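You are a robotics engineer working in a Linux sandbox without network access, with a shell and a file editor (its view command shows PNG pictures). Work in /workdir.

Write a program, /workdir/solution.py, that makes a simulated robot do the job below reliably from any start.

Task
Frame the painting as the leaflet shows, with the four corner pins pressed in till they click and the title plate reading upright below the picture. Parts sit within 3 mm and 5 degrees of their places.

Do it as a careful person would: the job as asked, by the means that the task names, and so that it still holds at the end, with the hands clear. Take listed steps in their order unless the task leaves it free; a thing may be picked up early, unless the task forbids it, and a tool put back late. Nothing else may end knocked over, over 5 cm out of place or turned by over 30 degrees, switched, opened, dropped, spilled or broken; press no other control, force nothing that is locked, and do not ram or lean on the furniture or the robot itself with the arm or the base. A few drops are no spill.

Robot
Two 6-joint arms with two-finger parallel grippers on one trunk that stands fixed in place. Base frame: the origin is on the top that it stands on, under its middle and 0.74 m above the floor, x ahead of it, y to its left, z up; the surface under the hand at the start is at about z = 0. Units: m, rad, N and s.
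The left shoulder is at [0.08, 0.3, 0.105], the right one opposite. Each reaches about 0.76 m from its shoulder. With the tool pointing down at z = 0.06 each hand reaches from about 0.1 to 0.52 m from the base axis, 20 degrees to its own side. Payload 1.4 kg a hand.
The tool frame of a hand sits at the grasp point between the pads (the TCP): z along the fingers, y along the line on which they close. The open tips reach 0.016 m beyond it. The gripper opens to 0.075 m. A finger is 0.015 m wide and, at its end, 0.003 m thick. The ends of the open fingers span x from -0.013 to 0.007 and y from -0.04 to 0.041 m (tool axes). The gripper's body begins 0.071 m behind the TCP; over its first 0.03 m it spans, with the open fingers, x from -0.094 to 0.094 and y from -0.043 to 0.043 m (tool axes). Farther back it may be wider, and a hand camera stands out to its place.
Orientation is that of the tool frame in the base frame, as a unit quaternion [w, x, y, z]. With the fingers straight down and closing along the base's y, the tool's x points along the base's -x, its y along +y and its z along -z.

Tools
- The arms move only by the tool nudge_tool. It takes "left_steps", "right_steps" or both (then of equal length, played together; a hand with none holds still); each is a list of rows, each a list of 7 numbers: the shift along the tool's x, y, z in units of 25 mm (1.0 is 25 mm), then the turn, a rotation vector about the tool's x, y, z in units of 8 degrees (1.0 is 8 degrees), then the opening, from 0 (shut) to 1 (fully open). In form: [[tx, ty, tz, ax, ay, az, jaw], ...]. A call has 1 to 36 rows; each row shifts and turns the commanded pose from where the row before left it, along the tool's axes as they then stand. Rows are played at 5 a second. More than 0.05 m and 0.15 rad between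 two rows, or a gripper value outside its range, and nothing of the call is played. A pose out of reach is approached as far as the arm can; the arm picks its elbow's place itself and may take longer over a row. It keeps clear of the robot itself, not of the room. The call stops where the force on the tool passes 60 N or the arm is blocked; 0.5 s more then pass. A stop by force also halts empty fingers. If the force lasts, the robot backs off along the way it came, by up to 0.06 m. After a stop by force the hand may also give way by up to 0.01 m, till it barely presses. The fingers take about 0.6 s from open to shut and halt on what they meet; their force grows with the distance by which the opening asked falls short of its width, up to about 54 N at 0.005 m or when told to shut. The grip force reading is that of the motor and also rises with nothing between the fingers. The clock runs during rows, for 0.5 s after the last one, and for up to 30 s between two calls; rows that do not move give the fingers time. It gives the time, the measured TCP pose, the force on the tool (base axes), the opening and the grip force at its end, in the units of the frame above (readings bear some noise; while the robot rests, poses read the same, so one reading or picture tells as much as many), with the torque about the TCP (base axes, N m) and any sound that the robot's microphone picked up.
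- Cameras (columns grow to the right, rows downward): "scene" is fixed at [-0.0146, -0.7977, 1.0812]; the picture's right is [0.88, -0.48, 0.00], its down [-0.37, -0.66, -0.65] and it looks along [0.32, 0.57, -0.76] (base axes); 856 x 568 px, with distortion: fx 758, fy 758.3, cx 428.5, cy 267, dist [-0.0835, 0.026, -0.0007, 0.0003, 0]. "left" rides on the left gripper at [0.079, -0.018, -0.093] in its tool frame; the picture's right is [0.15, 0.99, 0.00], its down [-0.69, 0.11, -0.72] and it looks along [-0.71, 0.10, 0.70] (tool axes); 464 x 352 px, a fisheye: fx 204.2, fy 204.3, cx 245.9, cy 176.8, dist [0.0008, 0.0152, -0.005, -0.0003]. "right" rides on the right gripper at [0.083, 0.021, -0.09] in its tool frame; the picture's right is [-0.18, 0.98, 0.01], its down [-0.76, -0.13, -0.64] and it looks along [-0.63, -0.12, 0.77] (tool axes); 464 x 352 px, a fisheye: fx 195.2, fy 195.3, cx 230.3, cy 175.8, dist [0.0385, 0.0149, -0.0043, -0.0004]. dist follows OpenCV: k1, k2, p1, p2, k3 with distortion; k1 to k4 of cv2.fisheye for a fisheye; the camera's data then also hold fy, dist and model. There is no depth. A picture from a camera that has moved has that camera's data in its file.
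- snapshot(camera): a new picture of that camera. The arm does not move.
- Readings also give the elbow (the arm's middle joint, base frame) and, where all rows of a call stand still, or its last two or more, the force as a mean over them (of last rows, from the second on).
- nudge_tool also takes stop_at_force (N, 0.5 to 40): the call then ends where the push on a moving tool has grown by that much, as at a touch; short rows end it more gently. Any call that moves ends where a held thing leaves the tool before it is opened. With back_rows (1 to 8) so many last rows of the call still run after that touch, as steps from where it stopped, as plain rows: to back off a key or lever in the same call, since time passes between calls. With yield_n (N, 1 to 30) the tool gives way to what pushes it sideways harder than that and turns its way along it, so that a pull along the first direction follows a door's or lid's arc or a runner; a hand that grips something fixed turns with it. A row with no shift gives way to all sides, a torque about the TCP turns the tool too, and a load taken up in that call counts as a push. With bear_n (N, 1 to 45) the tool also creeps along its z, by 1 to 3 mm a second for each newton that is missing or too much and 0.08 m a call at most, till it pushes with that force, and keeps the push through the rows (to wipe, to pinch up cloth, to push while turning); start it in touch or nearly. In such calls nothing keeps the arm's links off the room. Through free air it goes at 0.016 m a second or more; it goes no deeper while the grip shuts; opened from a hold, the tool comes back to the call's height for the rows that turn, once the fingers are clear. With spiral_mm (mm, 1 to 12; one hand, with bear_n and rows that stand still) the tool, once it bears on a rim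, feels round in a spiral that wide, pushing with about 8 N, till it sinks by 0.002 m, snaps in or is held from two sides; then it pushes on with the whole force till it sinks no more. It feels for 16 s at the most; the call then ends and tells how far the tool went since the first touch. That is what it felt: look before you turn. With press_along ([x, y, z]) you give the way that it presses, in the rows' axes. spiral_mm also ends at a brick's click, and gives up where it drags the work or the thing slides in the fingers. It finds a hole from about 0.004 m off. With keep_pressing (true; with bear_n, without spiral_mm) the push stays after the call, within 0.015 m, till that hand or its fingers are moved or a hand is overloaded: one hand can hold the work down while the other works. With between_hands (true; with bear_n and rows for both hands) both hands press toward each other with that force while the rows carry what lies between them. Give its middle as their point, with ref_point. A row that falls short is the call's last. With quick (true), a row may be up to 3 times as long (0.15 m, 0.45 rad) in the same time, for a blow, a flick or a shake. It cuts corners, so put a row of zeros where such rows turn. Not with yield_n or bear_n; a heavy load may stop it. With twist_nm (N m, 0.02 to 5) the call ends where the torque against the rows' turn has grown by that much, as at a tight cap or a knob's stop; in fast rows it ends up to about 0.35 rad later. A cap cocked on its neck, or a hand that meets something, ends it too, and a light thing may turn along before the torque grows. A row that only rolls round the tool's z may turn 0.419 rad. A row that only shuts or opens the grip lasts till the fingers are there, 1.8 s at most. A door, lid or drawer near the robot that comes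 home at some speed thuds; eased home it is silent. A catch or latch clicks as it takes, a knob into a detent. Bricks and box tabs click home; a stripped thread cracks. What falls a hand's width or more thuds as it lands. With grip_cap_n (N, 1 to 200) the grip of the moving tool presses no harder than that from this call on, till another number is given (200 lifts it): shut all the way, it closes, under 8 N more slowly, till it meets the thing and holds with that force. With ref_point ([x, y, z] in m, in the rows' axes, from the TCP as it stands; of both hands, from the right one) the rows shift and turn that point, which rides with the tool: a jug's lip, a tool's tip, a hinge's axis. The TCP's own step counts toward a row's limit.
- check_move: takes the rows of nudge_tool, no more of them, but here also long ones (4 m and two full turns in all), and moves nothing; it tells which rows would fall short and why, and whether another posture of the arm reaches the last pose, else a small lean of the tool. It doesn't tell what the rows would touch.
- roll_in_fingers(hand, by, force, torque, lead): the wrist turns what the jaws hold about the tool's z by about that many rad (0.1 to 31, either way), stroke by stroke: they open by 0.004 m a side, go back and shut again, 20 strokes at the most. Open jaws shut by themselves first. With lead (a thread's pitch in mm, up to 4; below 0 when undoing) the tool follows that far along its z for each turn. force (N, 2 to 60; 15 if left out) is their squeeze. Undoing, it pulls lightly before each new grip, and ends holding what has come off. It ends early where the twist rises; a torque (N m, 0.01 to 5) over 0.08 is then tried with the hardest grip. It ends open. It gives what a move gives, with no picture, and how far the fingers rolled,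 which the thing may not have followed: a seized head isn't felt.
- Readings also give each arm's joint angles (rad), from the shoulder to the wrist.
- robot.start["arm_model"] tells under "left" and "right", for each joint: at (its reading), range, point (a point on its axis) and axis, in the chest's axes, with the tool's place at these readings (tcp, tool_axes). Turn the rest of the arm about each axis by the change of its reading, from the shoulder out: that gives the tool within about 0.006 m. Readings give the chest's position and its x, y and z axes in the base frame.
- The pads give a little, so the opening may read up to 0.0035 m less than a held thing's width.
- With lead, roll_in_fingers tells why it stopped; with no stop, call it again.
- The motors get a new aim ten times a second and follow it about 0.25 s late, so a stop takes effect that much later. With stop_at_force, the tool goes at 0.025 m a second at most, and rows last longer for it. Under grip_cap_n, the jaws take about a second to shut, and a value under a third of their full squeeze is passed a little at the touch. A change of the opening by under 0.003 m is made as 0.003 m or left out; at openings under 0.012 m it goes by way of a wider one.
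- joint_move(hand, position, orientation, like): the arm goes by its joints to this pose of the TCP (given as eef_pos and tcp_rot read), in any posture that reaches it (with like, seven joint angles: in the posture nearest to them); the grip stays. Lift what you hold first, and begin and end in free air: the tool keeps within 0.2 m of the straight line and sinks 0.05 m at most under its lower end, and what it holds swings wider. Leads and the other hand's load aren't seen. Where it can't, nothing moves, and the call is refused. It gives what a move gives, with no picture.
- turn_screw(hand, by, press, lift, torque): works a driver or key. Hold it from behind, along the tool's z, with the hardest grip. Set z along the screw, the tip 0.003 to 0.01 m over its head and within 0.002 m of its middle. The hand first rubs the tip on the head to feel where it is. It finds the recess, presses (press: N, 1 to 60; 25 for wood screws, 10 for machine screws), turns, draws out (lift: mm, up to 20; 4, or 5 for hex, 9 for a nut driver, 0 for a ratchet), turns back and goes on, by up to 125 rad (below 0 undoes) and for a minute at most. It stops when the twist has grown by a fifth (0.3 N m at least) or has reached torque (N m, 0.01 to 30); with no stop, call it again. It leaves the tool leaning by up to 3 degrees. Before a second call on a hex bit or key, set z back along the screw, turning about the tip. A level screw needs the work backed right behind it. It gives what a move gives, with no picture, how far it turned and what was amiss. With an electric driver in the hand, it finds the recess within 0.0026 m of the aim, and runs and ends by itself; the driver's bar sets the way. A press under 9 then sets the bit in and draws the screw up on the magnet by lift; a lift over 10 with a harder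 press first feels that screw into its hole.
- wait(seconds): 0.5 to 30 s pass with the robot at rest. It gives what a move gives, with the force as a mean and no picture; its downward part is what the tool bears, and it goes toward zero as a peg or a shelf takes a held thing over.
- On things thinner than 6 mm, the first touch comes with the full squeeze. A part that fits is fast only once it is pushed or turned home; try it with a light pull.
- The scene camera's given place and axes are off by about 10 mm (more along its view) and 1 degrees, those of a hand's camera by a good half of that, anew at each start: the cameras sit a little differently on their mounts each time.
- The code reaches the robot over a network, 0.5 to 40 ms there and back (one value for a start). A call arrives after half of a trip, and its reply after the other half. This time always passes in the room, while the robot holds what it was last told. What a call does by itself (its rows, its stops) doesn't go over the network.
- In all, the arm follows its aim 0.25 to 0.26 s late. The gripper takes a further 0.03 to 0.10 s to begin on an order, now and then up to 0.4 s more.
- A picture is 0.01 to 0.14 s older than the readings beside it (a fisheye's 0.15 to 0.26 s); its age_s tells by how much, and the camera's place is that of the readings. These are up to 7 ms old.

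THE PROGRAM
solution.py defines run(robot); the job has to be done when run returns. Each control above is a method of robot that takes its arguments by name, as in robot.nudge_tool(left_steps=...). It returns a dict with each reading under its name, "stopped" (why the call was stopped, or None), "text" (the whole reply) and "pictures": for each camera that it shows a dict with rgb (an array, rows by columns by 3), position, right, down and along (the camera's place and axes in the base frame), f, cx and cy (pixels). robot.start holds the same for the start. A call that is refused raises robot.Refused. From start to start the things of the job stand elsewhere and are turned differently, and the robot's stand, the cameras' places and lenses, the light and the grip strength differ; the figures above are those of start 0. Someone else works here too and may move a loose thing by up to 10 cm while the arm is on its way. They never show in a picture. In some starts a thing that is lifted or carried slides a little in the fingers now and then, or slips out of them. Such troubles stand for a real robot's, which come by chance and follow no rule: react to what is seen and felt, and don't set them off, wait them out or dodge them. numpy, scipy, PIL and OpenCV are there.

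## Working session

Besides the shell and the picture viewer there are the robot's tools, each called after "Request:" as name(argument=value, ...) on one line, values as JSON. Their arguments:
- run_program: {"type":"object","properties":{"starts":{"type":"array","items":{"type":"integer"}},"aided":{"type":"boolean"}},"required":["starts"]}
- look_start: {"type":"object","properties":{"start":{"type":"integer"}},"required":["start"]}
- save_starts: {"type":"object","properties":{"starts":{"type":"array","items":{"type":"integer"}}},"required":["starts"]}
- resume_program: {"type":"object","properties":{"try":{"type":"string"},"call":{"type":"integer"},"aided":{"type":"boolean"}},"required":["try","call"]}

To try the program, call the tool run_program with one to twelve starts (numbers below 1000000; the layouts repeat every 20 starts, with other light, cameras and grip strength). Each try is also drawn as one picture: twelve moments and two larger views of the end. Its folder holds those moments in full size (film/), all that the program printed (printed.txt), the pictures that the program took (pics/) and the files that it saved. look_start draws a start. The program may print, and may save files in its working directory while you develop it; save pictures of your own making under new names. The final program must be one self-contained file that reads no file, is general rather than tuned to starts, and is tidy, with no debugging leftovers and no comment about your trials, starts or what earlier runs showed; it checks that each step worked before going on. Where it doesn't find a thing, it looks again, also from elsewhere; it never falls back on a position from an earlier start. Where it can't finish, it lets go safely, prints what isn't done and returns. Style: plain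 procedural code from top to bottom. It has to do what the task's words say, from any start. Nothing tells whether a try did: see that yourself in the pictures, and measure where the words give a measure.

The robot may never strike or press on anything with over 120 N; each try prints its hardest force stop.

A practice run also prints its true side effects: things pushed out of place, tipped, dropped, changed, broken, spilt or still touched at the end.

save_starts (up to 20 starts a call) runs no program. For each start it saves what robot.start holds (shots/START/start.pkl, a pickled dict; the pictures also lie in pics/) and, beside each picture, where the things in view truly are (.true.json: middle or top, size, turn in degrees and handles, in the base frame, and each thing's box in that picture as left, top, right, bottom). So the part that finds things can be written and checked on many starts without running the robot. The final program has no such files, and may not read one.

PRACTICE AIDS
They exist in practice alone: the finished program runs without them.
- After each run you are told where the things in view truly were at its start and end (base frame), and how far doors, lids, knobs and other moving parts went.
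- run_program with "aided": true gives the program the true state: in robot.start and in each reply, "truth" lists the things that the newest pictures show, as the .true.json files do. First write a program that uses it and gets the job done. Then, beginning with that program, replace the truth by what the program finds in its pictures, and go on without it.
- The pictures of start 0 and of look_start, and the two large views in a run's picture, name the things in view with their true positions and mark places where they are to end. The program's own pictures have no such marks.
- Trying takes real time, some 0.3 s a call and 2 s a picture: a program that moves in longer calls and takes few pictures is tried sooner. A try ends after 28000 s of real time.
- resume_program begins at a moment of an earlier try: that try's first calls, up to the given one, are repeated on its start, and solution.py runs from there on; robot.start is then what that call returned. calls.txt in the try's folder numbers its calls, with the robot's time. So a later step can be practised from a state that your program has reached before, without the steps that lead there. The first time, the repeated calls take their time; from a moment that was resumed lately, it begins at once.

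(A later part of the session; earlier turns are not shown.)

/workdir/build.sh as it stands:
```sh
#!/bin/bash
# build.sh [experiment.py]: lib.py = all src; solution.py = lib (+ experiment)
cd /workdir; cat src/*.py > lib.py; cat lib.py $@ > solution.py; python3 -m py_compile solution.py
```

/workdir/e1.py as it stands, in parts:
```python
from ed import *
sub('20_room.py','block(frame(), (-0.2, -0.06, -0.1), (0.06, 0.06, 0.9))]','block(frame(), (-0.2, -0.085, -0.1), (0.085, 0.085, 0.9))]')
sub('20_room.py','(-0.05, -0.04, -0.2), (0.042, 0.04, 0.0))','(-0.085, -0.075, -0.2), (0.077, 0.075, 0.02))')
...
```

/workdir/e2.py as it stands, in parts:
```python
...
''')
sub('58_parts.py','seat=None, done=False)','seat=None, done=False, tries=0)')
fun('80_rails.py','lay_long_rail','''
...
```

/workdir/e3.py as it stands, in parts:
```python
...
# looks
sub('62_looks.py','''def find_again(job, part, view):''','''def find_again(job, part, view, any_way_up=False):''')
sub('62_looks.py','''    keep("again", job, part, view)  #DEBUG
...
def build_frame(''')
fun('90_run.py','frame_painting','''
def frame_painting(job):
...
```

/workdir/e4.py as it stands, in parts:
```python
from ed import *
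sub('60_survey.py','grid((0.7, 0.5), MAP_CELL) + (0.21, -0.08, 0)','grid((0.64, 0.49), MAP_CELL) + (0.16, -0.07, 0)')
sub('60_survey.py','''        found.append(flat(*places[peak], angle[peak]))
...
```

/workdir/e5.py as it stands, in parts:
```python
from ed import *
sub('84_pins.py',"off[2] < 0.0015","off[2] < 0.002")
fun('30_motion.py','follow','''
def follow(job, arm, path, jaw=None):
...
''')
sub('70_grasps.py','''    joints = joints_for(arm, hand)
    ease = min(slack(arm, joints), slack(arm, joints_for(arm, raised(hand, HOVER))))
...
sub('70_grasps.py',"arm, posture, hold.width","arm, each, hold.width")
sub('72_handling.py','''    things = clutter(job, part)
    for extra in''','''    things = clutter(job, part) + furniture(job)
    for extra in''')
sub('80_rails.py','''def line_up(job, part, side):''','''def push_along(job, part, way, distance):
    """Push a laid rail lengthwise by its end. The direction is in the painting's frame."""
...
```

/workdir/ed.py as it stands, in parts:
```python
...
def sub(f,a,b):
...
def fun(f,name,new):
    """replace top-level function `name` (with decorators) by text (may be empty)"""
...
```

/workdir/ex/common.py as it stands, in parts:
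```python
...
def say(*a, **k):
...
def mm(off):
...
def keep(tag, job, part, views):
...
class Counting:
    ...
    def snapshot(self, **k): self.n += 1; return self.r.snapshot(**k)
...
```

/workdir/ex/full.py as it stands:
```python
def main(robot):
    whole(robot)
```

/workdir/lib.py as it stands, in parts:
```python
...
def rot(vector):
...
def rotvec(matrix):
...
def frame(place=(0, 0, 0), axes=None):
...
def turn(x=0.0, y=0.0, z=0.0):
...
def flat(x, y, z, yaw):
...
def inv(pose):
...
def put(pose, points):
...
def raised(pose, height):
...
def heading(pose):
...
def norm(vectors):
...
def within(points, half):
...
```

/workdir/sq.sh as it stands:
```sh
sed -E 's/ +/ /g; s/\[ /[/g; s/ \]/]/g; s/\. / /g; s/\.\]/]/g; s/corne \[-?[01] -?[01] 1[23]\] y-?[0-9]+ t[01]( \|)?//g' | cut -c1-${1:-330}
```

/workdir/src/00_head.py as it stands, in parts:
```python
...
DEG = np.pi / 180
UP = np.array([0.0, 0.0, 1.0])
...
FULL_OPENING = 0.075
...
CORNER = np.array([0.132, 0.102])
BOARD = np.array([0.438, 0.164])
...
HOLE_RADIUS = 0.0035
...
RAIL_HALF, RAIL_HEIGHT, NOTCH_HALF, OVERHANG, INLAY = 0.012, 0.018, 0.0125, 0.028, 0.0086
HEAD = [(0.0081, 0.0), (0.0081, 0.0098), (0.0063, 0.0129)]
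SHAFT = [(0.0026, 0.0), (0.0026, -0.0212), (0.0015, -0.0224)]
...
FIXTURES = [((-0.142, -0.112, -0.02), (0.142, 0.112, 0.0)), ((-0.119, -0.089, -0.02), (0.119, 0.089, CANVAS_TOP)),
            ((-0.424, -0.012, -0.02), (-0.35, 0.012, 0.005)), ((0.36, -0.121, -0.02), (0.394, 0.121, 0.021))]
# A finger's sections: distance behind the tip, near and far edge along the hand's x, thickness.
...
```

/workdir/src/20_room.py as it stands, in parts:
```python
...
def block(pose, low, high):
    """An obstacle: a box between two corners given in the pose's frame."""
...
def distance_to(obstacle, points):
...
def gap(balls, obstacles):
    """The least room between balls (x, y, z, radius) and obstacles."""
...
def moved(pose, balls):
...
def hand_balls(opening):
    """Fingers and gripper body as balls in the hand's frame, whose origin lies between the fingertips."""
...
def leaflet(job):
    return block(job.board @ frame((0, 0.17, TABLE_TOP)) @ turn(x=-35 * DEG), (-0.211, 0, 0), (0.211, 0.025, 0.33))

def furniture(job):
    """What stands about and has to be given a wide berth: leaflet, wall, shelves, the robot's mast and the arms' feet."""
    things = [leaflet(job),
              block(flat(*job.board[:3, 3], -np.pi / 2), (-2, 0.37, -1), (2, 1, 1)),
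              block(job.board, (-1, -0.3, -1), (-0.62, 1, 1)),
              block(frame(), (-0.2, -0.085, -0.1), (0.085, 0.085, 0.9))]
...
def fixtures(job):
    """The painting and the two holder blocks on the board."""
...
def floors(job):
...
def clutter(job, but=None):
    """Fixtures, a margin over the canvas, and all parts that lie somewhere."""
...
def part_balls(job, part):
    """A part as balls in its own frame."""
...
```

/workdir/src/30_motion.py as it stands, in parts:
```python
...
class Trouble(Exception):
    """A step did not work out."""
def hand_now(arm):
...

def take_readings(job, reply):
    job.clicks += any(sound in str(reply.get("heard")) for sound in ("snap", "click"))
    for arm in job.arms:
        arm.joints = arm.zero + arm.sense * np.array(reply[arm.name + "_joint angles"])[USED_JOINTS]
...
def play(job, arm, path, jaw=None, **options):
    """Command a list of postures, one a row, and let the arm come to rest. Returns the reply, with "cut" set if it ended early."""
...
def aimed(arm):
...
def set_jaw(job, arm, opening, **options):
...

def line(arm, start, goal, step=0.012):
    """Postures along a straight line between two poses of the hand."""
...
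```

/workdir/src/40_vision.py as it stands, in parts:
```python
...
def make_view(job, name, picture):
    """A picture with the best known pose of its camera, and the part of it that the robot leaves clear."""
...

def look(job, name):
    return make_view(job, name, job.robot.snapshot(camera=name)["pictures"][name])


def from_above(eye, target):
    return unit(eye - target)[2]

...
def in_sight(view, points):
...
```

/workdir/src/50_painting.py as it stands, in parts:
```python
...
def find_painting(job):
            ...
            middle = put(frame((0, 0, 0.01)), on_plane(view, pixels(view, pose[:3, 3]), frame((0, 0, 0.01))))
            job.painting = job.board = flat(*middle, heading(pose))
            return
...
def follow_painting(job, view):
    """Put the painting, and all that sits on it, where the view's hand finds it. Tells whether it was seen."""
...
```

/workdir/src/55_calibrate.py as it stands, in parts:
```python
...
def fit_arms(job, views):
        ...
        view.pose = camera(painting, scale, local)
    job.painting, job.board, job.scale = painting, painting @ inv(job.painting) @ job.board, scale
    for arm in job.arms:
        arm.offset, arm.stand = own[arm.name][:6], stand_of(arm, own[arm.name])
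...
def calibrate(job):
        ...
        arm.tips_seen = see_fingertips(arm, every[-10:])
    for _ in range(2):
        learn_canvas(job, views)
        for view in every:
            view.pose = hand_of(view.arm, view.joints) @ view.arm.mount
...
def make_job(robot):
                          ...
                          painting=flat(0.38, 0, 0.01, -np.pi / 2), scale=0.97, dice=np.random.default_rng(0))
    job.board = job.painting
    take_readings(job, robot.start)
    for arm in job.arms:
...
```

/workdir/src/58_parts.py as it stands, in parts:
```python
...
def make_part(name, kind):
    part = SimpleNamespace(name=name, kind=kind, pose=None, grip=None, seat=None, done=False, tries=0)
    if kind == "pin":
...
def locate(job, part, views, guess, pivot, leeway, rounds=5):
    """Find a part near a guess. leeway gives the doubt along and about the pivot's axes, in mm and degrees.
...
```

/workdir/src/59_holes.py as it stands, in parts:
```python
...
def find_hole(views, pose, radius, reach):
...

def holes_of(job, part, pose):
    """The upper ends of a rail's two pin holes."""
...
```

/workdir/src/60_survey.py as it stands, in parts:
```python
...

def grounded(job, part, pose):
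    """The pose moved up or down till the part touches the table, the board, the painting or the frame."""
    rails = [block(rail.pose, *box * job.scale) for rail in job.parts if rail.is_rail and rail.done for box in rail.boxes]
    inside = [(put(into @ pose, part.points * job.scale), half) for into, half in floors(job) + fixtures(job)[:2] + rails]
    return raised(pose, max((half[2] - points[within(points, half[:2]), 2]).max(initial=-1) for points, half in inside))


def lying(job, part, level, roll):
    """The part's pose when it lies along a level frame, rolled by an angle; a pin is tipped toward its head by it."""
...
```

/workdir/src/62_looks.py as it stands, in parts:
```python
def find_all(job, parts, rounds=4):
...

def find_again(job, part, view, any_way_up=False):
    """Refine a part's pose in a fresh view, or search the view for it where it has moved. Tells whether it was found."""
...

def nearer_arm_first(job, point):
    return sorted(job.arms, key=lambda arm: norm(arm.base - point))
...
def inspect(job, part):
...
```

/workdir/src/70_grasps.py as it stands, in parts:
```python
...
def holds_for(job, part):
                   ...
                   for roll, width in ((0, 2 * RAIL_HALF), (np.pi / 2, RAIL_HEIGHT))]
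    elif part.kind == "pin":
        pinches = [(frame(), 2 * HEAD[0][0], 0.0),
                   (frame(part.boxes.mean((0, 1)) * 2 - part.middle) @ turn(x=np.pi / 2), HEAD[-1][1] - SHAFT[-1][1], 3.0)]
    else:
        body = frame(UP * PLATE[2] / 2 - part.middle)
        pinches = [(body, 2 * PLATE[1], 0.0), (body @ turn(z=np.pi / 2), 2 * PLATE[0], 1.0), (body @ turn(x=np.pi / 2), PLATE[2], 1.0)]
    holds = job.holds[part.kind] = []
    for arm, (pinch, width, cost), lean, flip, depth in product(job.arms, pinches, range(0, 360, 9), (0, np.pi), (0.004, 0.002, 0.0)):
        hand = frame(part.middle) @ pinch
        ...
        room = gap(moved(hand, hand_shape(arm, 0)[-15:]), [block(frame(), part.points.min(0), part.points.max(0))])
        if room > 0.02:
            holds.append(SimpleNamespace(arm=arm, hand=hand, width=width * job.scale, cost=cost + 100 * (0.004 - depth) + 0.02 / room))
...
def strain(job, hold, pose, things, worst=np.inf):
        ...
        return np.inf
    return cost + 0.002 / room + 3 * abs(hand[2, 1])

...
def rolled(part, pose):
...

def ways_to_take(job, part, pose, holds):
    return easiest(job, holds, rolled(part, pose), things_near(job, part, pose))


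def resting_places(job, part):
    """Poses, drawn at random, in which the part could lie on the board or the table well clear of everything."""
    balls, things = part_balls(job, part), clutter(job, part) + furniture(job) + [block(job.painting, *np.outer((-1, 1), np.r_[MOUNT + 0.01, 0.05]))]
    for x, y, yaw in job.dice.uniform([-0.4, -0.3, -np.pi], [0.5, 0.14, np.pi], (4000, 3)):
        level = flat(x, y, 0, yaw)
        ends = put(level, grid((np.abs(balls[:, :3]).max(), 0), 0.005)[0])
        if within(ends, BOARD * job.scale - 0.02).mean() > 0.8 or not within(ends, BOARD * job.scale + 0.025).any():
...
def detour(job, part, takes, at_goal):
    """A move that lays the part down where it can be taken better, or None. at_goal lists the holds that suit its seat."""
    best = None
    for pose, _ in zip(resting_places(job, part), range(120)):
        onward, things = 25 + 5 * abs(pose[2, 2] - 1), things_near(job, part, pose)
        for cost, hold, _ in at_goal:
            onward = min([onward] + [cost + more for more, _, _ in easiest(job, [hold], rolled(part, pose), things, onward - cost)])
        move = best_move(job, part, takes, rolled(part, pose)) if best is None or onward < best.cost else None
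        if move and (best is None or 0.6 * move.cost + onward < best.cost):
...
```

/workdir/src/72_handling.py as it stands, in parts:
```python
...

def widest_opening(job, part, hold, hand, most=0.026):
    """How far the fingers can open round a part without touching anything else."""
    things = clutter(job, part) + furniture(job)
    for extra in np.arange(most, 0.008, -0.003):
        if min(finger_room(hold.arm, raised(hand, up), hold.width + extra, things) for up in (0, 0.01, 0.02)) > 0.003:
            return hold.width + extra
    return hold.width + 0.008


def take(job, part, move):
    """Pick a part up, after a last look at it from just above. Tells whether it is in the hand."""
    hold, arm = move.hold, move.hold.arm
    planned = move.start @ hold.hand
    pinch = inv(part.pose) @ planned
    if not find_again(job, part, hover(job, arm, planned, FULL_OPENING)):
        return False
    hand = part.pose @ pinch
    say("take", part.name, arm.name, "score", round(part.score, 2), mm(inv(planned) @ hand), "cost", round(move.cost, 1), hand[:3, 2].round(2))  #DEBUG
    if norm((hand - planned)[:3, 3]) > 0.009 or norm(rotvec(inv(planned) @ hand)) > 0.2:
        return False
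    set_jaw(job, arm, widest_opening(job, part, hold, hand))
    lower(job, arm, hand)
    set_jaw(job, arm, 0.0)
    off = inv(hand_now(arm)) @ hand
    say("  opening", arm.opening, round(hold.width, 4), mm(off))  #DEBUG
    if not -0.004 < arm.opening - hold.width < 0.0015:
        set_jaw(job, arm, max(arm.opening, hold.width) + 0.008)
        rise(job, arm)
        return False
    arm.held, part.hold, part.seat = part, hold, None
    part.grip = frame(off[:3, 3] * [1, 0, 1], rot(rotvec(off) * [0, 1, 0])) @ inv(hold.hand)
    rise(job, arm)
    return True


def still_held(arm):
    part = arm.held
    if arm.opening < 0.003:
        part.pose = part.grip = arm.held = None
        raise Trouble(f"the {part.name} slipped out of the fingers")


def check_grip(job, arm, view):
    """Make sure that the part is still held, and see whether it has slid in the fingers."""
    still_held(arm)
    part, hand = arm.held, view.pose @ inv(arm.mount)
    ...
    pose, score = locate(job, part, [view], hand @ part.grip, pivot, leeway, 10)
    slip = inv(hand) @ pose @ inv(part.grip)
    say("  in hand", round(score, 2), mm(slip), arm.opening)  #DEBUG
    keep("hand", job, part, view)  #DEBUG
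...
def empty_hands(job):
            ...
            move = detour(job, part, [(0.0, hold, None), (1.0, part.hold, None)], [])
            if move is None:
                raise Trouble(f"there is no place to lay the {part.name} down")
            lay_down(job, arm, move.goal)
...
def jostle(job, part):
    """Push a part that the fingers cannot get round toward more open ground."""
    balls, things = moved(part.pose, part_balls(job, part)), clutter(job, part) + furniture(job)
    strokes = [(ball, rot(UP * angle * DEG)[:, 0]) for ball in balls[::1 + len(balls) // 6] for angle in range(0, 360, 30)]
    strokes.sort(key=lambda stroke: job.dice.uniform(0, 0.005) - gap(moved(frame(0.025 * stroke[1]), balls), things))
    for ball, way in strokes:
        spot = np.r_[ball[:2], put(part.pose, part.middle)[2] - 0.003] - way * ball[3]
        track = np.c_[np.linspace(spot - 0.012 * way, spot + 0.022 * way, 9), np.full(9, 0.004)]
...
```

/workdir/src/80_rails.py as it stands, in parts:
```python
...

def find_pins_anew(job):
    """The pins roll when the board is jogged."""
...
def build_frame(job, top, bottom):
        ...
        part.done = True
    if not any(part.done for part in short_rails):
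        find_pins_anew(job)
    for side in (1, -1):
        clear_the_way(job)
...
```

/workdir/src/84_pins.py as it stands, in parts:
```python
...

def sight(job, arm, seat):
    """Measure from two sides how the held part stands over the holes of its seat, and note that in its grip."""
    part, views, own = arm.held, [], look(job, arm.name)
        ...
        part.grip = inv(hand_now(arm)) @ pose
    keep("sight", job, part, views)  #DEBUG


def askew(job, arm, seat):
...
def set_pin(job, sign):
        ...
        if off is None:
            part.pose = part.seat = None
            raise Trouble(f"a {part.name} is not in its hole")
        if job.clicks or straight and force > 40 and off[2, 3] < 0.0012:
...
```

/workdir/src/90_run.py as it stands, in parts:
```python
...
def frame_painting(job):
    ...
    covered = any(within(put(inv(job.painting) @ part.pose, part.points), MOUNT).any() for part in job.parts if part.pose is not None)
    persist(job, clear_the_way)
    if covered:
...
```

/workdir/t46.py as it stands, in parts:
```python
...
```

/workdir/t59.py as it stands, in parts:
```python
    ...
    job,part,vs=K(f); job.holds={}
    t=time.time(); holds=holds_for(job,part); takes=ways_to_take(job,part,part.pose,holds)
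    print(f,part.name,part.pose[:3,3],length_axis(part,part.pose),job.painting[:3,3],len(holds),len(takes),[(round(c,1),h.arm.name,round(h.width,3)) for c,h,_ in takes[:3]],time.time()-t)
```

View /workdir/v/a.png

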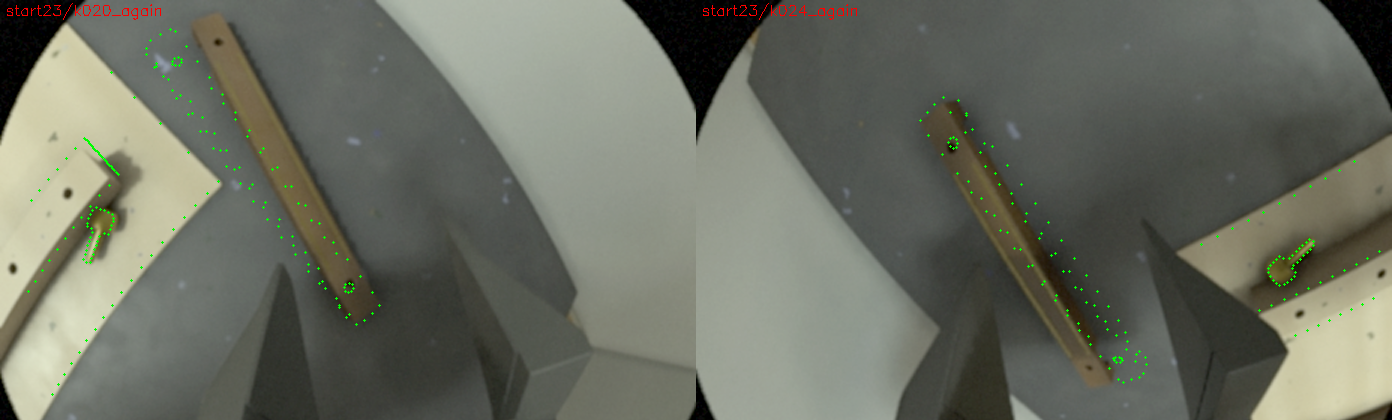

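```bash
cd /workdir && grep -B14 "TROUBLE a corner pin is not" runs/051_start23/out.txt | bash sq.sh 300; echo; grep -B16 "TROUBLE the short rail does not drop" runs/051_start39/out.txt | bash sq.sh 220; echo;  grep -B9 "TROUBLE the short rail does not lie" runs/051_start40/out.txt | bash sq.sh 220
```

```text
 not at its place corner pin 0.58
plan corner pin [0.529 -0.258 -0.004] (3.7, True)
 not at its place corner pin 0.27
take corner pin right score 0.9 [-13 -3.76 -9.5] [-1.54 -0.12 2.17] cost 3.7 [0.52 0.27 -0.81]
plan corner pin [0.542 -0.285 -0.004] (3.6, True)
 not at its place corner pin 0.49
take corner pin right score 0.91 [-6.62 -2.1 -4.21] [0.18 -0.11 -0.23] cost 3.6 [0.53 0.26 -0.81]
 opening 0.0138 0.0151 [-4.61 -0.04 2.55] [-0.03 -1.75 -1.06]
 in hand 0.24 [-0.91 -0.05 -0.21] [0 -0.14 -0.01] 0.0138
 view right True [[2.4, -1.6, -1.8]] [11 -8 3] view left True [[-0.3, 0.8, 1.2]] [-14 -13 9] sight 0.15 [2.02 1.73 33.44] [0.38 -1.91 0.3] change [-1.6 -1.82 -3.2] [0.02 2.11 -0.06]
 dip 8 [-0.3 -0.2 1.3] 0.2 0 ->[1 -1.5 -0.8] 2[-0.1 -1 -2.8] 2[-0.1 -0.7 -5.2] 2[0.3 1 -8.1] 1[-0.3 0.1 -9.4] 2[0.9 0.6 -12.8] 2 T paint [-1 2 -1]  corne [5 -2 42] y11 t3 |  
 T paint [-1 2 -1]  corne [57 -5 25] y9 t90 |  
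 press right 0.16 [0.27 -0.85 11.29] [3.16 1.02 0] [0 0 -1] 0.0 T paint [-2 3 -4] corne [57 -5 25] y9 t90 |  corne [-0 -2 12] y-9 t0
 seat corner pin 0.13 [-1.72 1.21 0.96] [-2.91 -4.18 0.01]
TROUBLE a corner pin is not in its hole

 T paint [-0 -0 0] drill [2 1 9] y0 t0 | long [2 -0 9] y0 t0
plan short rail [0.475 0.003 -0.013] (2.6, True)
take short rail right score 0.86 [0.22 -0.1 0.03] [-0 0.01 -0.06] cost 2.6 [0.16 -0 -0.99]
 opening 0.0233 0.024 [0.71 -0.69 0.51] [-0.2 -0.1 0.34]
 in hand 0.57 [-0.21 0.09 0.8] [0.01 0.16 0.31] 0.0233
 lowered [8.5 -11.8 19] 1.23 swept [-1.2 -9.9 19.3] -0.17 down [-3.1 -13.3 9.7] 0.09 back [2.6 -12.6 9.6] -0.49 see short rail True [[-0.4, -14.7, 7.5], [3.0, -14.8, 8.1]]
 T paint [-1 2 1] drill [2 -0 9] y0 t0 | long [3 -0 9] y0 t0 | short [2 -13 17] y-1 t0
 poke right [0 0 -1] [0.26 0.97 0] [1.1 0.3 -0.9] [-2.54 -1.7 -0.96]
 see short rail True [[0.6, 0.3, -1.6], [3.1, 0.2, -0.9]]
 T paint [-4 2 1] drill [3 1 9] y0 t0 | long [3 1 9] y0 t0 | short [3 2 9] y-1 t0
plan short rail [0.421 0.16 -0.009] (2.8, True)
take short rail right score 0.78 [-6.78 0.49 1.27] [0.08 1.5 0.12] cost 2.8 [0.13 0.01 -0.99]
 opening 0.0235 0.024 [-0.88 0.37 -1.58] [0.29 -0.9 0.15]
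 in hand 0.67 [-0.97 0.47 -2.18] [0.08 1.16 0.61] 0.0235
 lowered [-5.2 -13.2 18.9] 0.68 swept [6.7 -11.9 14.9] 0.39 down [9.7 -10.5 13.1] -1.49 back [-2.1 -10.9 13.3] -1.76 see short rail True [[0.1, -17.5, 7.6], [-5.1, -17.8, 17.2]]
 T paint [-1 0 1] drill [0 -0 9] y0 t0 | long [8 1 9] y0 t0 | short [4 0 9] y-2 t0 | short [-2 -17 21] y1 t3
TROUBLE the short rail does not drop into the notches

 poke right [0.09 0.15 -0.98] [0.49 0.85 0.17] [2.6 1 -0.4] [-2.38 -2.79 -0.41]
 see short rail True [[0.4, -0.8, -1.2], [1.1, -0.8, -0.8]]
 T paint [-1 0 -4] drill [-2 1 9] y0 t0 | long [1 0 9] y0 t0 | short [-0 -0 9] y0 t0
plan short rail [0.29 -0.175 -0.009] (6.6, True)
take short rail right score 0.86 [0.85 0.5 0.14] [0.03 0.02 -0.06] cost 6.6 [-0.28 -0.02 -0.96]
 opening 0.0216 0.0228 [-0.55 0.17 0.15] [-0.18 -0.35 -0.1]
 in hand 0.61 [-7.4 1.11 4.26] [-0.43 0.98 1.6] 0.0216
 lowered [-6.6 -12.8 15.1] 0.11 swept [3.7 -13.3 13.8] -0.32 down [3.3 -13.6 12.3] -2.06 back [-4.5 -11.9 14.7] -2.26 see short rail False [[-4.8, 181.7, 14.9], [-3.6, -205.6, 14.4]]
 T paint [1 0 -4] drill [3 -0 9] y0 t0 | long [0 0 9] y0 t0 | short [2 -0 9] y1 t0 | short [-1 -4 21] y1 t30
TROUBLE the short rail does not lie as it should
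```

```bash
cd /workdir && d=runs/051_start23; ls $d | grep "^k" | sed -n '68,100p' | tr '\n' ' '; python3 t46.py $d/k0{83,84,85,86,87,88,89,90,91,92}_*.pkl; grep -E "^(plan|take) corner|  opening 0.0[01]|not at" $d/out.txt | tail -32| bash sq.sh 120
```

```text
k068_hand.pkl k069_sight.pkl k070_press.pkl k071_again.pkl k072_again.pkl k073_again.pkl k074_hand.pkl k075_sight.pkl k076_sight.pkl k077_press.pkl k078_again.pkl k079_again.pkl k080_again.pkl k081_again.pkl k082_again.pkl k083_again.pkl k084_again.pkl k085_hand.pkl k086_again.pkl k087_again.pkl k088_again.pkl k089_again.pkl k090_again.pkl k091_again.pkl k092_again.pkl k093_again.pkl k094_hand.pkl k095_sight.pkl k096_press.pkl k097_seat.pkl k098_again.pkl k099_again.pkl k100_hand.pkl  opening 0.0141 0.0151 [0.73 0.62 0.61] [0.3 0.75 0.42]
 not at its place corner pin 0.28
plan corner pin [0.084 -0.151 -0.001] (4.1, True)
take corner pin left score 0.87 [-1.97 -0.9 -0.79] [0.5 -0.02 0.5] cost 4.1 [0.42 -0.57 -0.71]
 opening 0.0141 0.0151 [-0.17 0.55 -0.3] [-0.05 0.41 -0.19]
plan corner pin [0.374 0.079 -0.001] None
plan corner pin [0.375 0.067 -0.001] None
plan corner pin [0.379 0.085 -0.001] (8.4, False)
take corner pin right score 0.74 [0.63 0.79 0.17] [1.51 0.1 1.52] cost 8.4 [0.23 0.67 -0.71]
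plan corner pin [0.375 0.099 -0.001] None
plan corner pin [0.377 0.097 -0.001] (6.7, False)
take corner pin right score 0.76 [0.89 -1.05 0.15] [0.74 0.39 -1.45] cost 6.7 [0.18 0.48 -0.86]
 opening 0.0141 0.0151 [0.81 0.64 1.12] [0.23 -0.85 -0.07]
 not at its place corner pin 0.45
plan corner pin [0.5 -0.2 -0.005] (3.6, True)
 not at its place corner pin 0.25
take corner pin right score 0.9 [-10.15 -1.34 -7.24] [-1.77 0.02 2.41] cost 3.6 [0.52 0.27 -0.81]
plan corner pin [0.514 -0.227 -0.004] (3.6, True)
 not at its place corner pin 0.31
take corner pin right score 0.9 [-10.01 -2.95 -7] [-0.8 -0.07 1.1] cost 3.6 [0.52 0.28 -0.81]
 not at its place corner pin 0.58
plan corner pin [0.529 -0.258 -0.004] (3.7, True)
 not at its place corner pin 0.27
take corner pin right score 0.9 [-13 -3.76 -9.5] [-1.54 -0.12 2.17] cost 3.7 [0.52 0.27 -0.81]
plan corner pin [0.542 -0.285 -0.004] (3.6, True)
 not at its place corner pin 0.49
take corner pin right score 0.91 [-6.62 -2.1 -4.21] [0.18 -0.11 -0.23] cost 3.6 [0.53 0.26 -0.81]
 opening 0.0138 0.0151 [-4.61 -0.04 2.55] [-0.03 -1.75 -1.06]
plan corner pin [0.064 0.084 0.023] (3.7, True)
take corner pin right score 0.85 [-0.96 -1.28 -0.87] [0.7 0.04 -0.97] cost 3.7 [-0.1 0.58 -0.81]
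 opening 0.0141 0.0151 [0.3 -0.24 0.13] [-0.06 -0.3 0.2]
 opening 0.0134 0.0149 [-0.01 -0.31 0.84] [0.14 0.26 -0.35]
```

View /workdir/v/a.png

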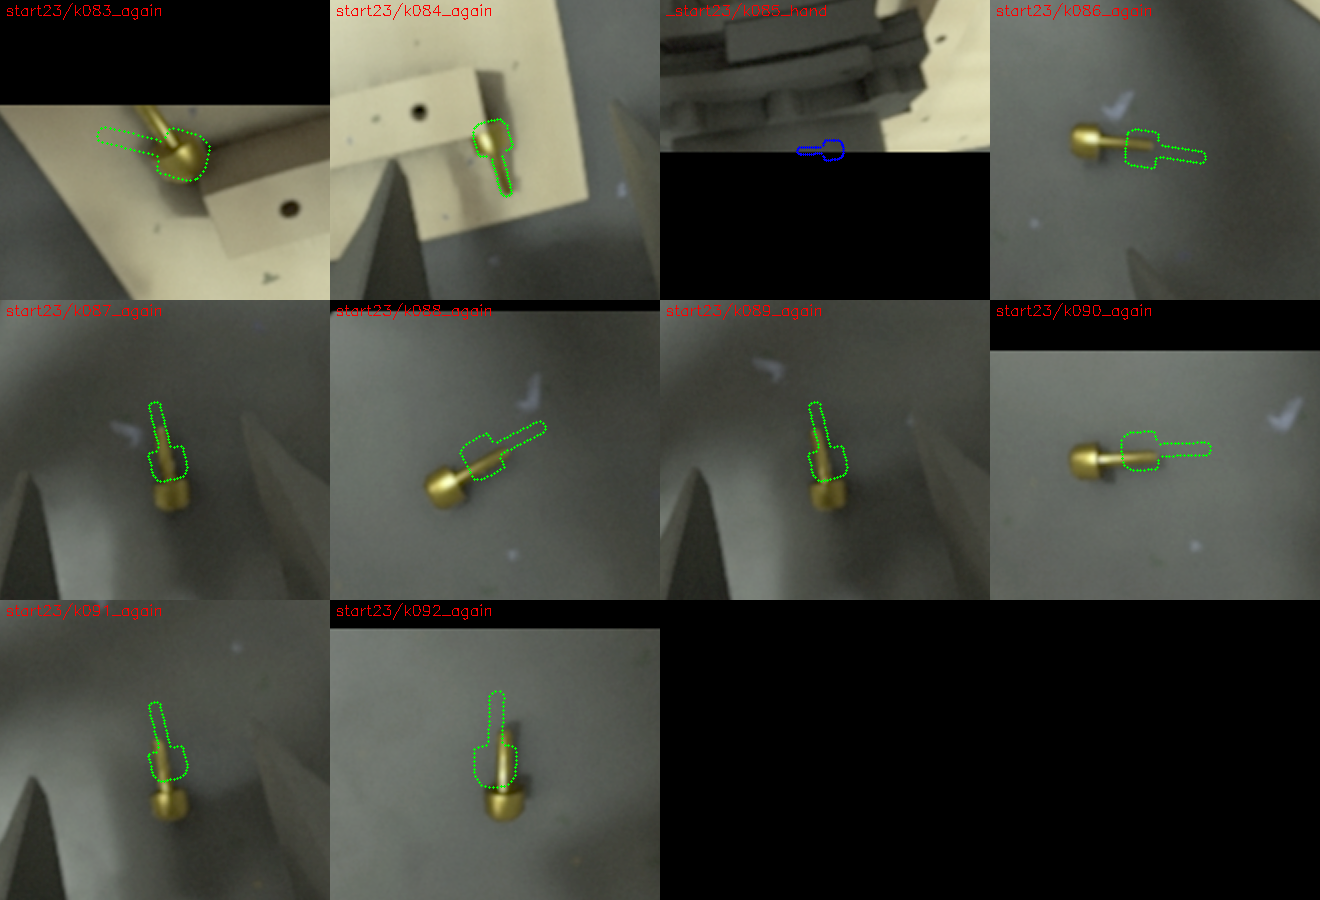

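```bash
cd /workdir && cp -r src src_051 && cat > e.py <<'E'
from ed import *
sub('00_head.py','((0.36, -0.121, -0.02), (0.394, 0.121, 0.021))]','''((0.3585, -0.115, -0.02), (0.3875, 0.115, 0.02))]
HOLDER_HOLES = np.array([(0.373, y, 0.0195) for y in (-0.09, -0.03, 0.03, 0.09)])''')
sub('20_room.py','block(job.board @ frame((0, 0.17','block(job.site @ frame((0, 0.17')
sub('20_room.py','flat(*job.board[:3, 3], -np.pi / 2)','flat(*job.site[:3, 3], -np.pi / 2)')
sub('20_room.py','block(job.board, (-1, -0.3, -1)','block(job.site, (-1, -0.3, -1)')
sub('55_calibrate.py','''    job.painting, job.board, job.scale = painting, painting @ inv(job.painting) @ job.board, scale
''','''    job.site = job.board = painting @ inv(job.painting) @ job.site
    job.painting, job.scale, job.site[2, 3] = painting, scale, painting[2, 3]
''')
sub('55_calibrate.py','    job.board = job.painting\n','    job.site = job.board = job.painting\n')
sub('50_painting.py','job.painting = job.board = flat','job.painting = job.site = job.board = flat')
sub('30_motion.py','''def take_readings(job, reply):
''','''def take_readings(job, reply):
    job.time = reply["time_s"]
''')
sub('30_motion.py','''def line(arm''','''def pause(job, arm, seconds):
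    play(job, arm, [aimed(arm)] * max(1, round(5 * seconds) - 5))


def line(arm''')
fun('40_vision.py','look','''
def look(job, name):
    reply = job.robot.snapshot(camera=name)
    job.time = reply["time_s"]
    return make_view(job, name, reply["pictures"][name])
''')
sub('58_parts.py','done=False, tries=0)','done=False, tries=0, missed=[], creep=np.zeros(3), time=0.0)')
fun('60_survey.py','grounded','''
def grounded(job, part, pose):
    """The pose moved up or down till the part touches the table, the board, the painting or the frame. A pin rests on its head."""
    rails = [block(rail.pose, *box * job.scale) for rail in job.parts if rail.is_rail and rail.done for box in rail.boxes]
    inside = [(put(into @ pose, part.points * job.scale), half) for into, half in floors(job) + fixtures(job)[:2] + rails
              if part.kind != "pin" or within(put(into @ pose, part.middle), half[:2])]
    return raised(pose, max((half[2] - points[within(points, half[:2] - 0.002), 2]).max(initial=-1) for points, half in inside))
''')
sub('59_holes.py','''def holes_of(job''','''def follow_board(job, view):
    """Put the board where the view shows the holes of its pin holder."""
    holes = put(job.board, HOLDER_HOLES * job.scale)
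    found = [find_hole([view], frame(hole), HOLE_RADIUS * job.scale, (0.022, 0.022, 0)) for hole in holes]
    pairs = np.array([(hole, place) for hole, (place, seen) in zip(holes, found) if seen])
    if len(pairs) > 1:
        old, new = (flat(*ends.mean(0), math.atan2(*(ends[-1] - ends[0])[1::-1])) for ends in (pairs[:, 0], pairs[:, 1]))
        if abs(heading(new @ inv(old))) < 8 * DEG and norm(put(new @ inv(old), pairs[:, 0]) - pairs[:, 1]).max() < 0.002:
            job.board = new @ inv(old) @ job.board


def holes_of(job''')
sub('62_looks.py','''def find_again(job, part, view, any_way_up=False):''','''def refind(job, part, view, any_way_up):''')
sub('62_looks.py','''def nearer_arm_first''','''def advance(part, time):
    """Put a creeping part where it will be at a time."""
    part.pose, part.time = frame(part.creep * min(time - part.time, 60)) @ part.pose, time


def find_again(job, part, view, any_way_up=False):
    """Bring a part and what it lies next to up to date by the newest view. A pin that has moved is watched to see whether it creeps on."""
    if distance_to(fixtures(job)[0], part.pose[:3, 3]) < 0.06 and in_sight(view, put(job.painting, job.spots * job.scale)).sum() > 100:
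        follow_painting(job, view)
    if distance_to(fixtures(job)[-1], part.pose[:3, 3]) < 0.08:
        follow_board(job, view)
    advance(part, job.time)
    expected = part.pose
    if not refind(job, part, view, any_way_up):
        return False
    if part.kind == "pin" and (part.creep.any() or norm((part.pose - expected)[:2, 3]) > 0.006):
        before, then = part.pose, job.time
        pause(job, view.arm, 3)
        view = look(job, view.arm.name)
        advance(part, job.time)
        if not refind(job, part, view, False):
            return False
        way = (part.pose - before)[:3, 3] * [1, 1, 0]
        part.creep = way / (job.time - then) * (norm(way) > 0.002)
        say("  creep", (way * 1000).round(1), round(job.time - then, 1))  #DEBUG
    return True


def nearer_arm_first''')
sub('62_looks.py','''        part.pose = part.seat = None
        find_parts''','''        part.pose, part.seat, part.creep = None, None, np.zeros(3)
        find_parts''')
sub('62_looks.py','''    for _ in range(2):
        points = put(part.pose''','''    for _ in range(2):
        advance(part, job.time)
        points = put(part.pose''')
sub('70_grasps.py','''        pinches = [(frame(), 2 * HEAD[0][0], 0.0),
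                   (frame(part.boxes.mean((0, 1)) * 2 - part.middle) @ turn(x=np.pi / 2), HEAD[-1][1] - SHAFT[-1][1], 3.0)]
''','''        end_to_end = frame(part.boxes.mean((0, 1)) * 2 - part.middle) @ turn(x=np.pi / 2)
        pinches = [(frame(), 2 * HEAD[0][0], 0.0), (frame(UP * 0.6 * SHAFT[-1][1] - part.middle), 2 * SHAFT[0][0], 3.0)]
        pinches += [(end_to_end @ frame((x, 0, 0)), HEAD[-1][1] - SHAFT[-1][1], 3.0 + 300 * abs(x)) for x in (0, -0.003, 0.003)]
''')
sub('70_grasps.py','''    holds = job.holds[part.kind] = []
''','''    holds, body = job.holds.setdefault(part.kind, []), [block(frame(), *box * job.scale) for box in part.boxes[:1]]
''')
sub('70_grasps.py','''        if room > 0.02:''','''        if room > 0.02 and gap(moved(hand, hand_balls(width * job.scale)), body) > -0.001:''')
sub('70_grasps.py','''cost + 0.002 / room +''','''cost + 0.003 / room +''')
fun('70_grasps.py','ways_to_take','''
def ways_to_take(job, part, pose, holds):
    """The holds by which a lying part can be taken, tipping it a little if need be. Those like one that missed count as worse."""
    poses, things = rolled(part, pose), things_near(job, part, pose)
    ways = easiest(job, holds, poses, things)
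    if part.kind != "pin" and not (ways and ways[0][0] < 7):
        ways = easiest(job, holds, [raised(poses[0] @ frame(part.middle) @ turn(x=angle * DEG) @ frame(-part.middle), 0.00015 * abs(angle))
                                    for angle in (0, -12, 12, -24, 24)], things)
    return sorted([(cost + 1.5 * part.missed.count(hold.width), hold, start) for cost, hold, start in ways], key=lambda way: way[0])
''')
sub('70_grasps.py','''        move = best_move(job, part, takes, rolled(part, pose)) if best is None''','''        if part.kind == "pin":
            here, ahead = within(put(inv(job.board) @ pose, [0 * UP, 0.15 * UP]), BOARD * job.scale)
            onward += 2 * here + 1.5 * (not ahead)
        move = best_move(job, part, takes, rolled(part, pose)) if best is None''')
sub('70_grasps.py','''    """A move that lays the part down where it can be taken better, or None. at_goal lists the holds that suit its seat."""
''','''    """A move that lays the part down where it can be taken better, or None. at_goal lists the holds that suit its seat.

    A pin is safest on the table with its head toward the board, whose edge stops it should it creep.
    """
''')
fun('72_handling.py','widest_opening','''
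def widest_opening(job, part, hold, hand, most=0.026):
    """How far the fingers can open round a part without touching anything else."""
    things = clutter(job, part) + furniture(job)
    for opening in hold.width + np.arange(most, 0.008, -0.003):
        room = min(finger_room(hold.arm, raised(hand, up), opening, things) for up in (0, 0.01, 0.02))
        if room > 0.003 and finger_room(hold.arm, hand, opening, floors(job)) > 0:
            return opening
    return hold.width + 0.008
''')
fun('72_handling.py','take','''
def take(job, part, move):
    """Pick a part up, after a last look at it from just above. Tells whether it is in the hand."""
    hold, arm = move.hold, move.hold.arm
    planned = move.start @ hold.hand
    pinch = inv(part.pose) @ planned
    if not find_again(job, part, hover(job, arm, planned, FULL_OPENING)):
        return False
    off = inv(planned) @ part.pose @ pinch
    say("take", part.name, arm.name, "score", round(part.score, 2), mm(off), "cost", round(move.cost, 1), planned[:3, 2].round(2))  #DEBUG
    if norm(off[:3, 3]) > (0.07 if part.creep.any() else 0.009) or norm(rotvec(off)) > 0.2:
        return False
    set_jaw(job, arm, widest_opening(job, part, hold, part.pose @ pinch))
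    advance(part, job.time + 10)
    hand, free = part.pose @ pinch, arm.force[2]
    if part.creep.any() and strain(job, hold, hand @ inv(hold.hand), things_near(job, part, hand)) == np.inf:
        return False
    lower(job, arm, raised(hand, -0.0015 * (len(part.missed) % 3)))
    if part.creep.any():
        pause(job, arm, part.time - job.time - 0.5)
    blocked = arm.force[2] > free + 6 and (hand_now(arm) - hand)[2, 3] > 0.002
    say("  down", mm(inv(hand_now(arm)) @ hand), round(arm.force[2] - free), end="")  #DEBUG
    if not blocked:
        set_jaw(job, arm, 0.0)
    off = inv(hand_now(arm)) @ hand
    say("  opening", arm.opening, round(hold.width, 4), mm(off))  #DEBUG
    if blocked or not -0.004 < arm.opening - hold.width < 0.0015:
        part.missed.append(hold.width)
        set_jaw(job, arm, arm.opening if blocked else max(arm.opening, hold.width) + 0.008)
        rise(job, arm)
        return False
    arm.held, part.hold, part.seat, part.missed, part.creep = part, hold, None, [], np.zeros(3)
    part.grip = frame(off[:3, 3] * [1, 0, 1], rot(rotvec(off) * [0, 1, 0])) @ inv(hold.hand)
    rise(job, arm)
    return True
''')
sub('72_handling.py','''    slip = inv(hand) @ pose @ inv(part.grip)
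''','''    if score < 0.55 and not part.is_rail:
        farther = locate(job, part, [view], hand @ part.grip, pivot, (8, 0.7, 4, 0.5, 15, 1), 25)
        pose, score = farther if farther[1] > score + 0.15 else (pose, score)
    slip = inv(hand) @ pose @ inv(part.grip)
''')
sub('72_handling.py','''    """Push a part that the fingers cannot get round toward more open ground."""
    balls, things = moved(part.pose, part_balls(job, part)), clutter(job, part) + furniture(job)
    strokes = [(ball, rot(UP * angle * DEG)[:, 0]) for ball in balls[::1 + len(balls) // 6] for angle in range(0, 360, 30)]
    strokes.sort(key=lambda stroke: job.dice.uniform(0, 0.005) - gap(moved(frame(0.025 * stroke[1]), balls), things))
    for ball, way in strokes:
''','''    """Push a part that the fingers cannot get round toward more open ground and into easier reach."""
    balls, things = moved(part.pose, part_balls(job, part)), clutter(job, part) + furniture(job)

    def cost(stroke):
        after = moved(frame(0.025 * stroke[1]), balls)
        reach = min(norm(after[:, :2].mean(0) - arm.base[:2]) for arm in job.arms)
        return job.dice.uniform(0, 0.005) + max(reach, 0.42) - min(gap(after, things), 0.025)

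    strokes = [(ball, rot(UP * angle * DEG)[:, 0]) for ball in balls[::1 + len(balls) // 6] for angle in range(0, 360, 30)]
    for ball, way in sorted(strokes, key=cost):
''')
fun('80_rails.py','find_pins_anew','')
sub('80_rails.py','''    if not any(part.done for part in short_rails):
        find_pins_anew(job)
''','')
fun('80_rails.py','clear_the_way','''
def clear_the_way(job, doubt=0.08):
    """Lay aside what lies where the frame is to be, the uppermost first, and stop pins that creep away.

    Pins may have moved since they were seen, so those within a distance of the frame are looked at anew.
    """
    def room(part):
        reach = (CORNER + OVERHANG) * job.scale + 0.012
        return gap(moved(part.pose, part_balls(job, part)), [block(job.painting, (-reach[0], -reach[1] - 0.025, -0.03), (*reach, 0.05))])

    pins = [part for part in job.parts if part.kind == "pin"]
    for part in pins:
        if part.pose is None or room(part) < doubt and not inspect(job, part):
            find_all(job, pins, 2)
            if part.pose is not None:
                inspect(job, part)
    for _ in range(12):
        loose = [part for part in job.parts if part.pose is not None and part.seat is None]
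        in_the_way = [part for part in loose if room(part) < 0 or part.creep.any()]
        if not in_the_way:
            return
        part = max(in_the_way, key=lambda part: part.creep.any() + put(part.pose, part.middle)[2])
        if inspect(job, part) and (room(part) < 0 or part.creep.any()):
            holds = holds_for(job, part)
            move = detour(job, part, ways_to_take(job, part, part.pose, holds), [(0.0, hold, None) for hold in holds[::5]])
            say("clear", part.name, put(inv(job.board), part.pose[:3, 3]).round(3), move and round(move.cost, 1))  #DEBUG
            if move is None or len(part.missed) > 3:
                jostle(job, part)
            elif take(job, part, move):
                lay_down(job, move.hold.arm, move.goal)
''')
sub('72_handling.py','''        if move is None:
            jostle(job, part)''','''        if move is None or len(part.missed) > 3:
            jostle(job, part)''')
sub('72_handling.py','''    def cost(stroke):''','''    part.missed = []

    def cost(stroke):''')
sub('72_handling.py','''furniture(job)

    part.missed''','''furniture(job)
    part.missed''')
sub('84_pins.py','''and note that in its grip."""''','''and note that in its grip. Tells whether it was seen."""''')
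sub('84_pins.py','''    keep("sight", job, part, views)  #DEBUG
''','''    keep("sight", job, part, views)  #DEBUG
    return score > 0.4
''')
sub('84_pins.py','''        sight(job, arm, seat)
        far_off''','''        if not (sight(job, arm, seat) or sight(job, arm, seat)):
            raise Trouble(f"the {part.name} has shifted in the fingers")
        far_off''')
sub('90_run.py','persist(job, clear_the_way)','persist(job, clear_the_way, np.inf)')
E
python3 e.py; cat >> ex/common.py <<'E'
_renew2 = renew
def renew(job):
    job.site = getattr(job, "site", job.board); job.time = getattr(job, "time", 0.0)
    for p in job.parts: p.missed, p.creep, p.time = getattr(p, "missed", []), getattr(p, "creep", np.zeros(3)), getattr(p, "time", 0.0)
    return _renew2(job)
E
cat >> data.py <<'E'
_K2=K
def K(f):
    job,part,vs=_K2(f)
    job.site = getattr(job, "site", job.board); job.time = getattr(job, "time", 0.0)
    for p in job.parts: p.missed, p.creep, p.time = getattr(p, "missed", []), getattr(p, "creep", np.zeros(3)), getattr(p, "time", 0.0)
    return job,part,vs
E
./build.sh; d=runs/051_start23; python3 t59.py $d/k019_again.pkl $d/k02[0-1]_again.pkl $d/k07[89]_again.pkl runs/051_start35/k{031,046,137}_again.pkl; grep -h "sight" runs/05[01]*/out.txt runs/049*/out.txt | sed -E 's/.*sight ([0-9.]+).*/\1/' | sort -n | head -12 | tr '\n' ' '
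```

```text
runs/051_start23/k019_again.pkl short rail [ 0.562 -0.382 -0.004] [0.096 0.995 0.008] [0.37  0.034 0.01 ] 4752 239 [(np.float64(2.3), 'right', np.float64(0.022)), (np.float64(2.4), 'right', np.float64(0.022)), (np.float64(2.4), 'right', np.float64(0.022))] 2.2390270233154297
runs/051_start23/k020_again.pkl short rail [ 0.561 -0.38  -0.002] [0.098 0.995 0.   ] [0.37  0.034 0.01 ] 4752 389 [(np.float64(2.0), 'right', np.float64(0.022)), (np.float64(2.0), 'right', np.float64(0.022)), (np.float64(2.1), 'right', np.float64(0.022))] 2.599210500717163
runs/051_start23/k021_again.pkl short rail [ 0.579 -0.382 -0.003] [ 0.252  0.968 -0.02 ] [0.37  0.034 0.01 ] 4752 303 [(np.float64(2.7), 'right', np.float64(0.022)), (np.float64(2.8), 'right', np.float64(0.022)), (np.float64(2.8), 'right', np.float64(0.022))] 2.3526954650878906
runs/051_start23/k078_again.pkl corner pin [ 0.464 -0.332  0.009] [ 0.915  0.404 -0.   ] [0.369 0.034 0.01 ] 2224 12 [(np.float64(5.4), 'right', np.float64(0.005)), (np.float64(5.5), 'right', np.float64(0.005)), (np.float64(5.6), 'right', np.float64(0.005))] 0.9991445541381836
runs/051_start23/k079_again.pkl corner pin [ 0.466 -0.335  0.009] [0.909 0.416 0.004] [0.369 0.034 0.01 ] 2224 33 [(np.float64(4.7), 'right', np.float64(0.005)), (np.float64(4.8), 'right', np.float64(0.005)), (np.float64(4.9), 'right', np.float64(0.005))] 1.0239269733428955
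runs/051_start35/k031_again.pkl corner pin [0.343 0.161 0.011] [0.756 0.655 0.   ] [0.409 0.304 0.012] 2224 79 [(np.float64(3.0), 'left', np.float64(0.016)), (np.float64(3.0), 'left', np.float64(0.016)), (np.float64(3.0), 'left', np.float64(0.016))] 1.7847936153411865
runs/051_start35/k046_again.pkl corner pin [0.318 0.171 0.011] [ 0.828  0.56  -0.006] [0.407 0.309 0.011] 2224 37 [(np.float64(2.9), 'left', np.float64(0.016)), (np.float64(3.0), 'left', np.float64(0.016)), (np.float64(3.3), 'left', np.float64(0.016))] 1.8567380905151367
runs/051_start35/k137_again.pkl corner pin [ 0.434 -0.088  0.011] [ 1.    -0.015  0.001] [0.409 0.319 0.013] 2224 123 [(np.float64(5.3), 'right', np.float64(0.034)), (np.float64(5.3), 'right', np.float64(0.034)), (np.float64(5.4), 'right', np.float64(0.034))] 1.1126110553741455
0.15 0.68 0.69 0.71 0.72 0.73 0.74 0.75 0.77 0.78 0.8 0.8 
```

```bash
cd /workdir && ./build.sh ex/common.py ex/full.py; python3 -m pyflakes lib.py 2>/dev/null | grep -v "'say'\|'keep'\|'truth'\|'mm'\|'mark'" | head
```

```text
(no output)
```

Request:
run_program(starts=[26,28], aided=true)

```text
start 26: the program ran to its end; ended at 0 s after 1 calls; force stops 0; side effects: none; picture: runs/053_start26/film.png
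truly, at the start (base frame, m): drilled frame rail middle [0.353, 0.298, 0.004], turned 5.0 degrees; long frame rail middle [0.376, 0.23, 0.004], turned -168.0 degrees; short frame rail middle [0.309, -0.257, 0.004], turned 1.0 degrees; short frame rail middle [0.276, -0.416, 0.004], turned -113.0 degrees; title plate middle [0.297, 0.347, 0.004], turned 167.0 degrees; corner pin middle [0.596, -0.479, 0.0], turned -82.0 degrees; corner pin middle [0.625, -0.367, 0.0], turned 177.0 degrees; corner pin middle [0.441, -0.318, 0.004], turned -18.0 degrees; corner pin middle [0.391, -0.331, 0.004], turned 18.0 degrees; mounted painting middle [0.394, -0.005, 0.002], turned -84.0 degrees; framing board middle [0.394, -0.005, 0.008], turned -84.0 degrees; framing leaflet middle [0.657, 0.023, 0.119], turned -84.0 degrees
truly, at the end (base frame, m): drilled frame rail middle [0.353, 0.298, 0.004], turned 5.0 degrees; long frame rail middle [0.376, 0.23, 0.004], turned -168.0 degrees; short frame rail middle [0.309, -0.257, 0.004], turned 1.0 degrees; short frame rail middle [0.276, -0.416, 0.004], turned -113.0 degrees; title plate middle [0.297, 0.347, 0.004], turned 167.0 degrees; corner pin middle [0.596, -0.479, 0.0], turned -82.0 degrees; corner pin middle [0.625, -0.367, 0.0], turned 177.0 degrees; corner pin middle [0.441, -0.318, 0.004], turned -18.0 degrees; corner pin middle [0.391, -0.331, 0.004], turned 18.0 degrees; mounted painting middle [0.394, -0.005, 0.002], turned -84.0 degrees; framing board middle [0.394, -0.005, 0.008], turned -84.0 degrees; framing leaflet middle [0.657, 0.023, 0.119], turned -84.0 degrees

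start 28: the program ran to its end; ended at 0 s after 1 calls; force stops 0; side effects: none; picture: runs/053_start28/film.png
truly, at the start (base frame, m): drilled frame rail middle [0.438, 0.261, 0.007], turned 166.0 degrees; long frame rail middle [0.42, 0.204, 0.007], turned 174.0 degrees; short frame rail middle [0.379, -0.212, 0.007], turned 174.0 degrees; short frame rail middle [0.404, -0.303, 0.007], turned -177.0 degrees; title plate middle [0.505, 0.346, 0.006], turned 128.0 degrees; corner pin middle [0.282, -0.404, 0.006], turned 31.0 degrees; corner pin middle [0.456, -0.176, 0.006], turned 91.0 degrees; corner pin middle [0.207, -0.232, 0.003], turned 48.0 degrees; corner pin middle [0.421, -0.476, 0.003], turned -72.0 degrees; framing board middle [0.399, -0.009, 0.011], turned -96.0 degrees; mounted painting middle [0.399, -0.009, 0.005], turned -96.0 degrees; framing leaflet middle [0.661, -0.035, 0.119], turned -96.0 degrees
truly, at the end (base frame, m): drilled frame rail middle [0.438, 0.261, 0.007], turned 166.0 degrees; long frame rail middle [0.42, 0.204, 0.007], turned 174.0 degrees; short frame rail middle [0.379, -0.212, 0.007], turned 174.0 degrees; short frame rail middle [0.404, -0.303, 0.007], turned -177.0 degrees; title plate middle [0.505, 0.346, 0.006], turned 128.0 degrees; corner pin middle [0.282, -0.404, 0.006], turned 31.0 degrees; corner pin middle [0.456, -0.176, 0.006], turned 91.0 degrees; corner pin middle [0.207, -0.232, 0.003], turned 48.0 degrees; corner pin middle [0.42, -0.476, 0.003], turned -72.0 degrees; framing board middle [0.399, -0.009, 0.011], turned -96.0 degrees; mounted painting middle [0.399, -0.009, 0.005], turned -96.0 degrees; framing leaflet middle [0.661, -0.035, 0.119], turned -96.0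 degrees
```

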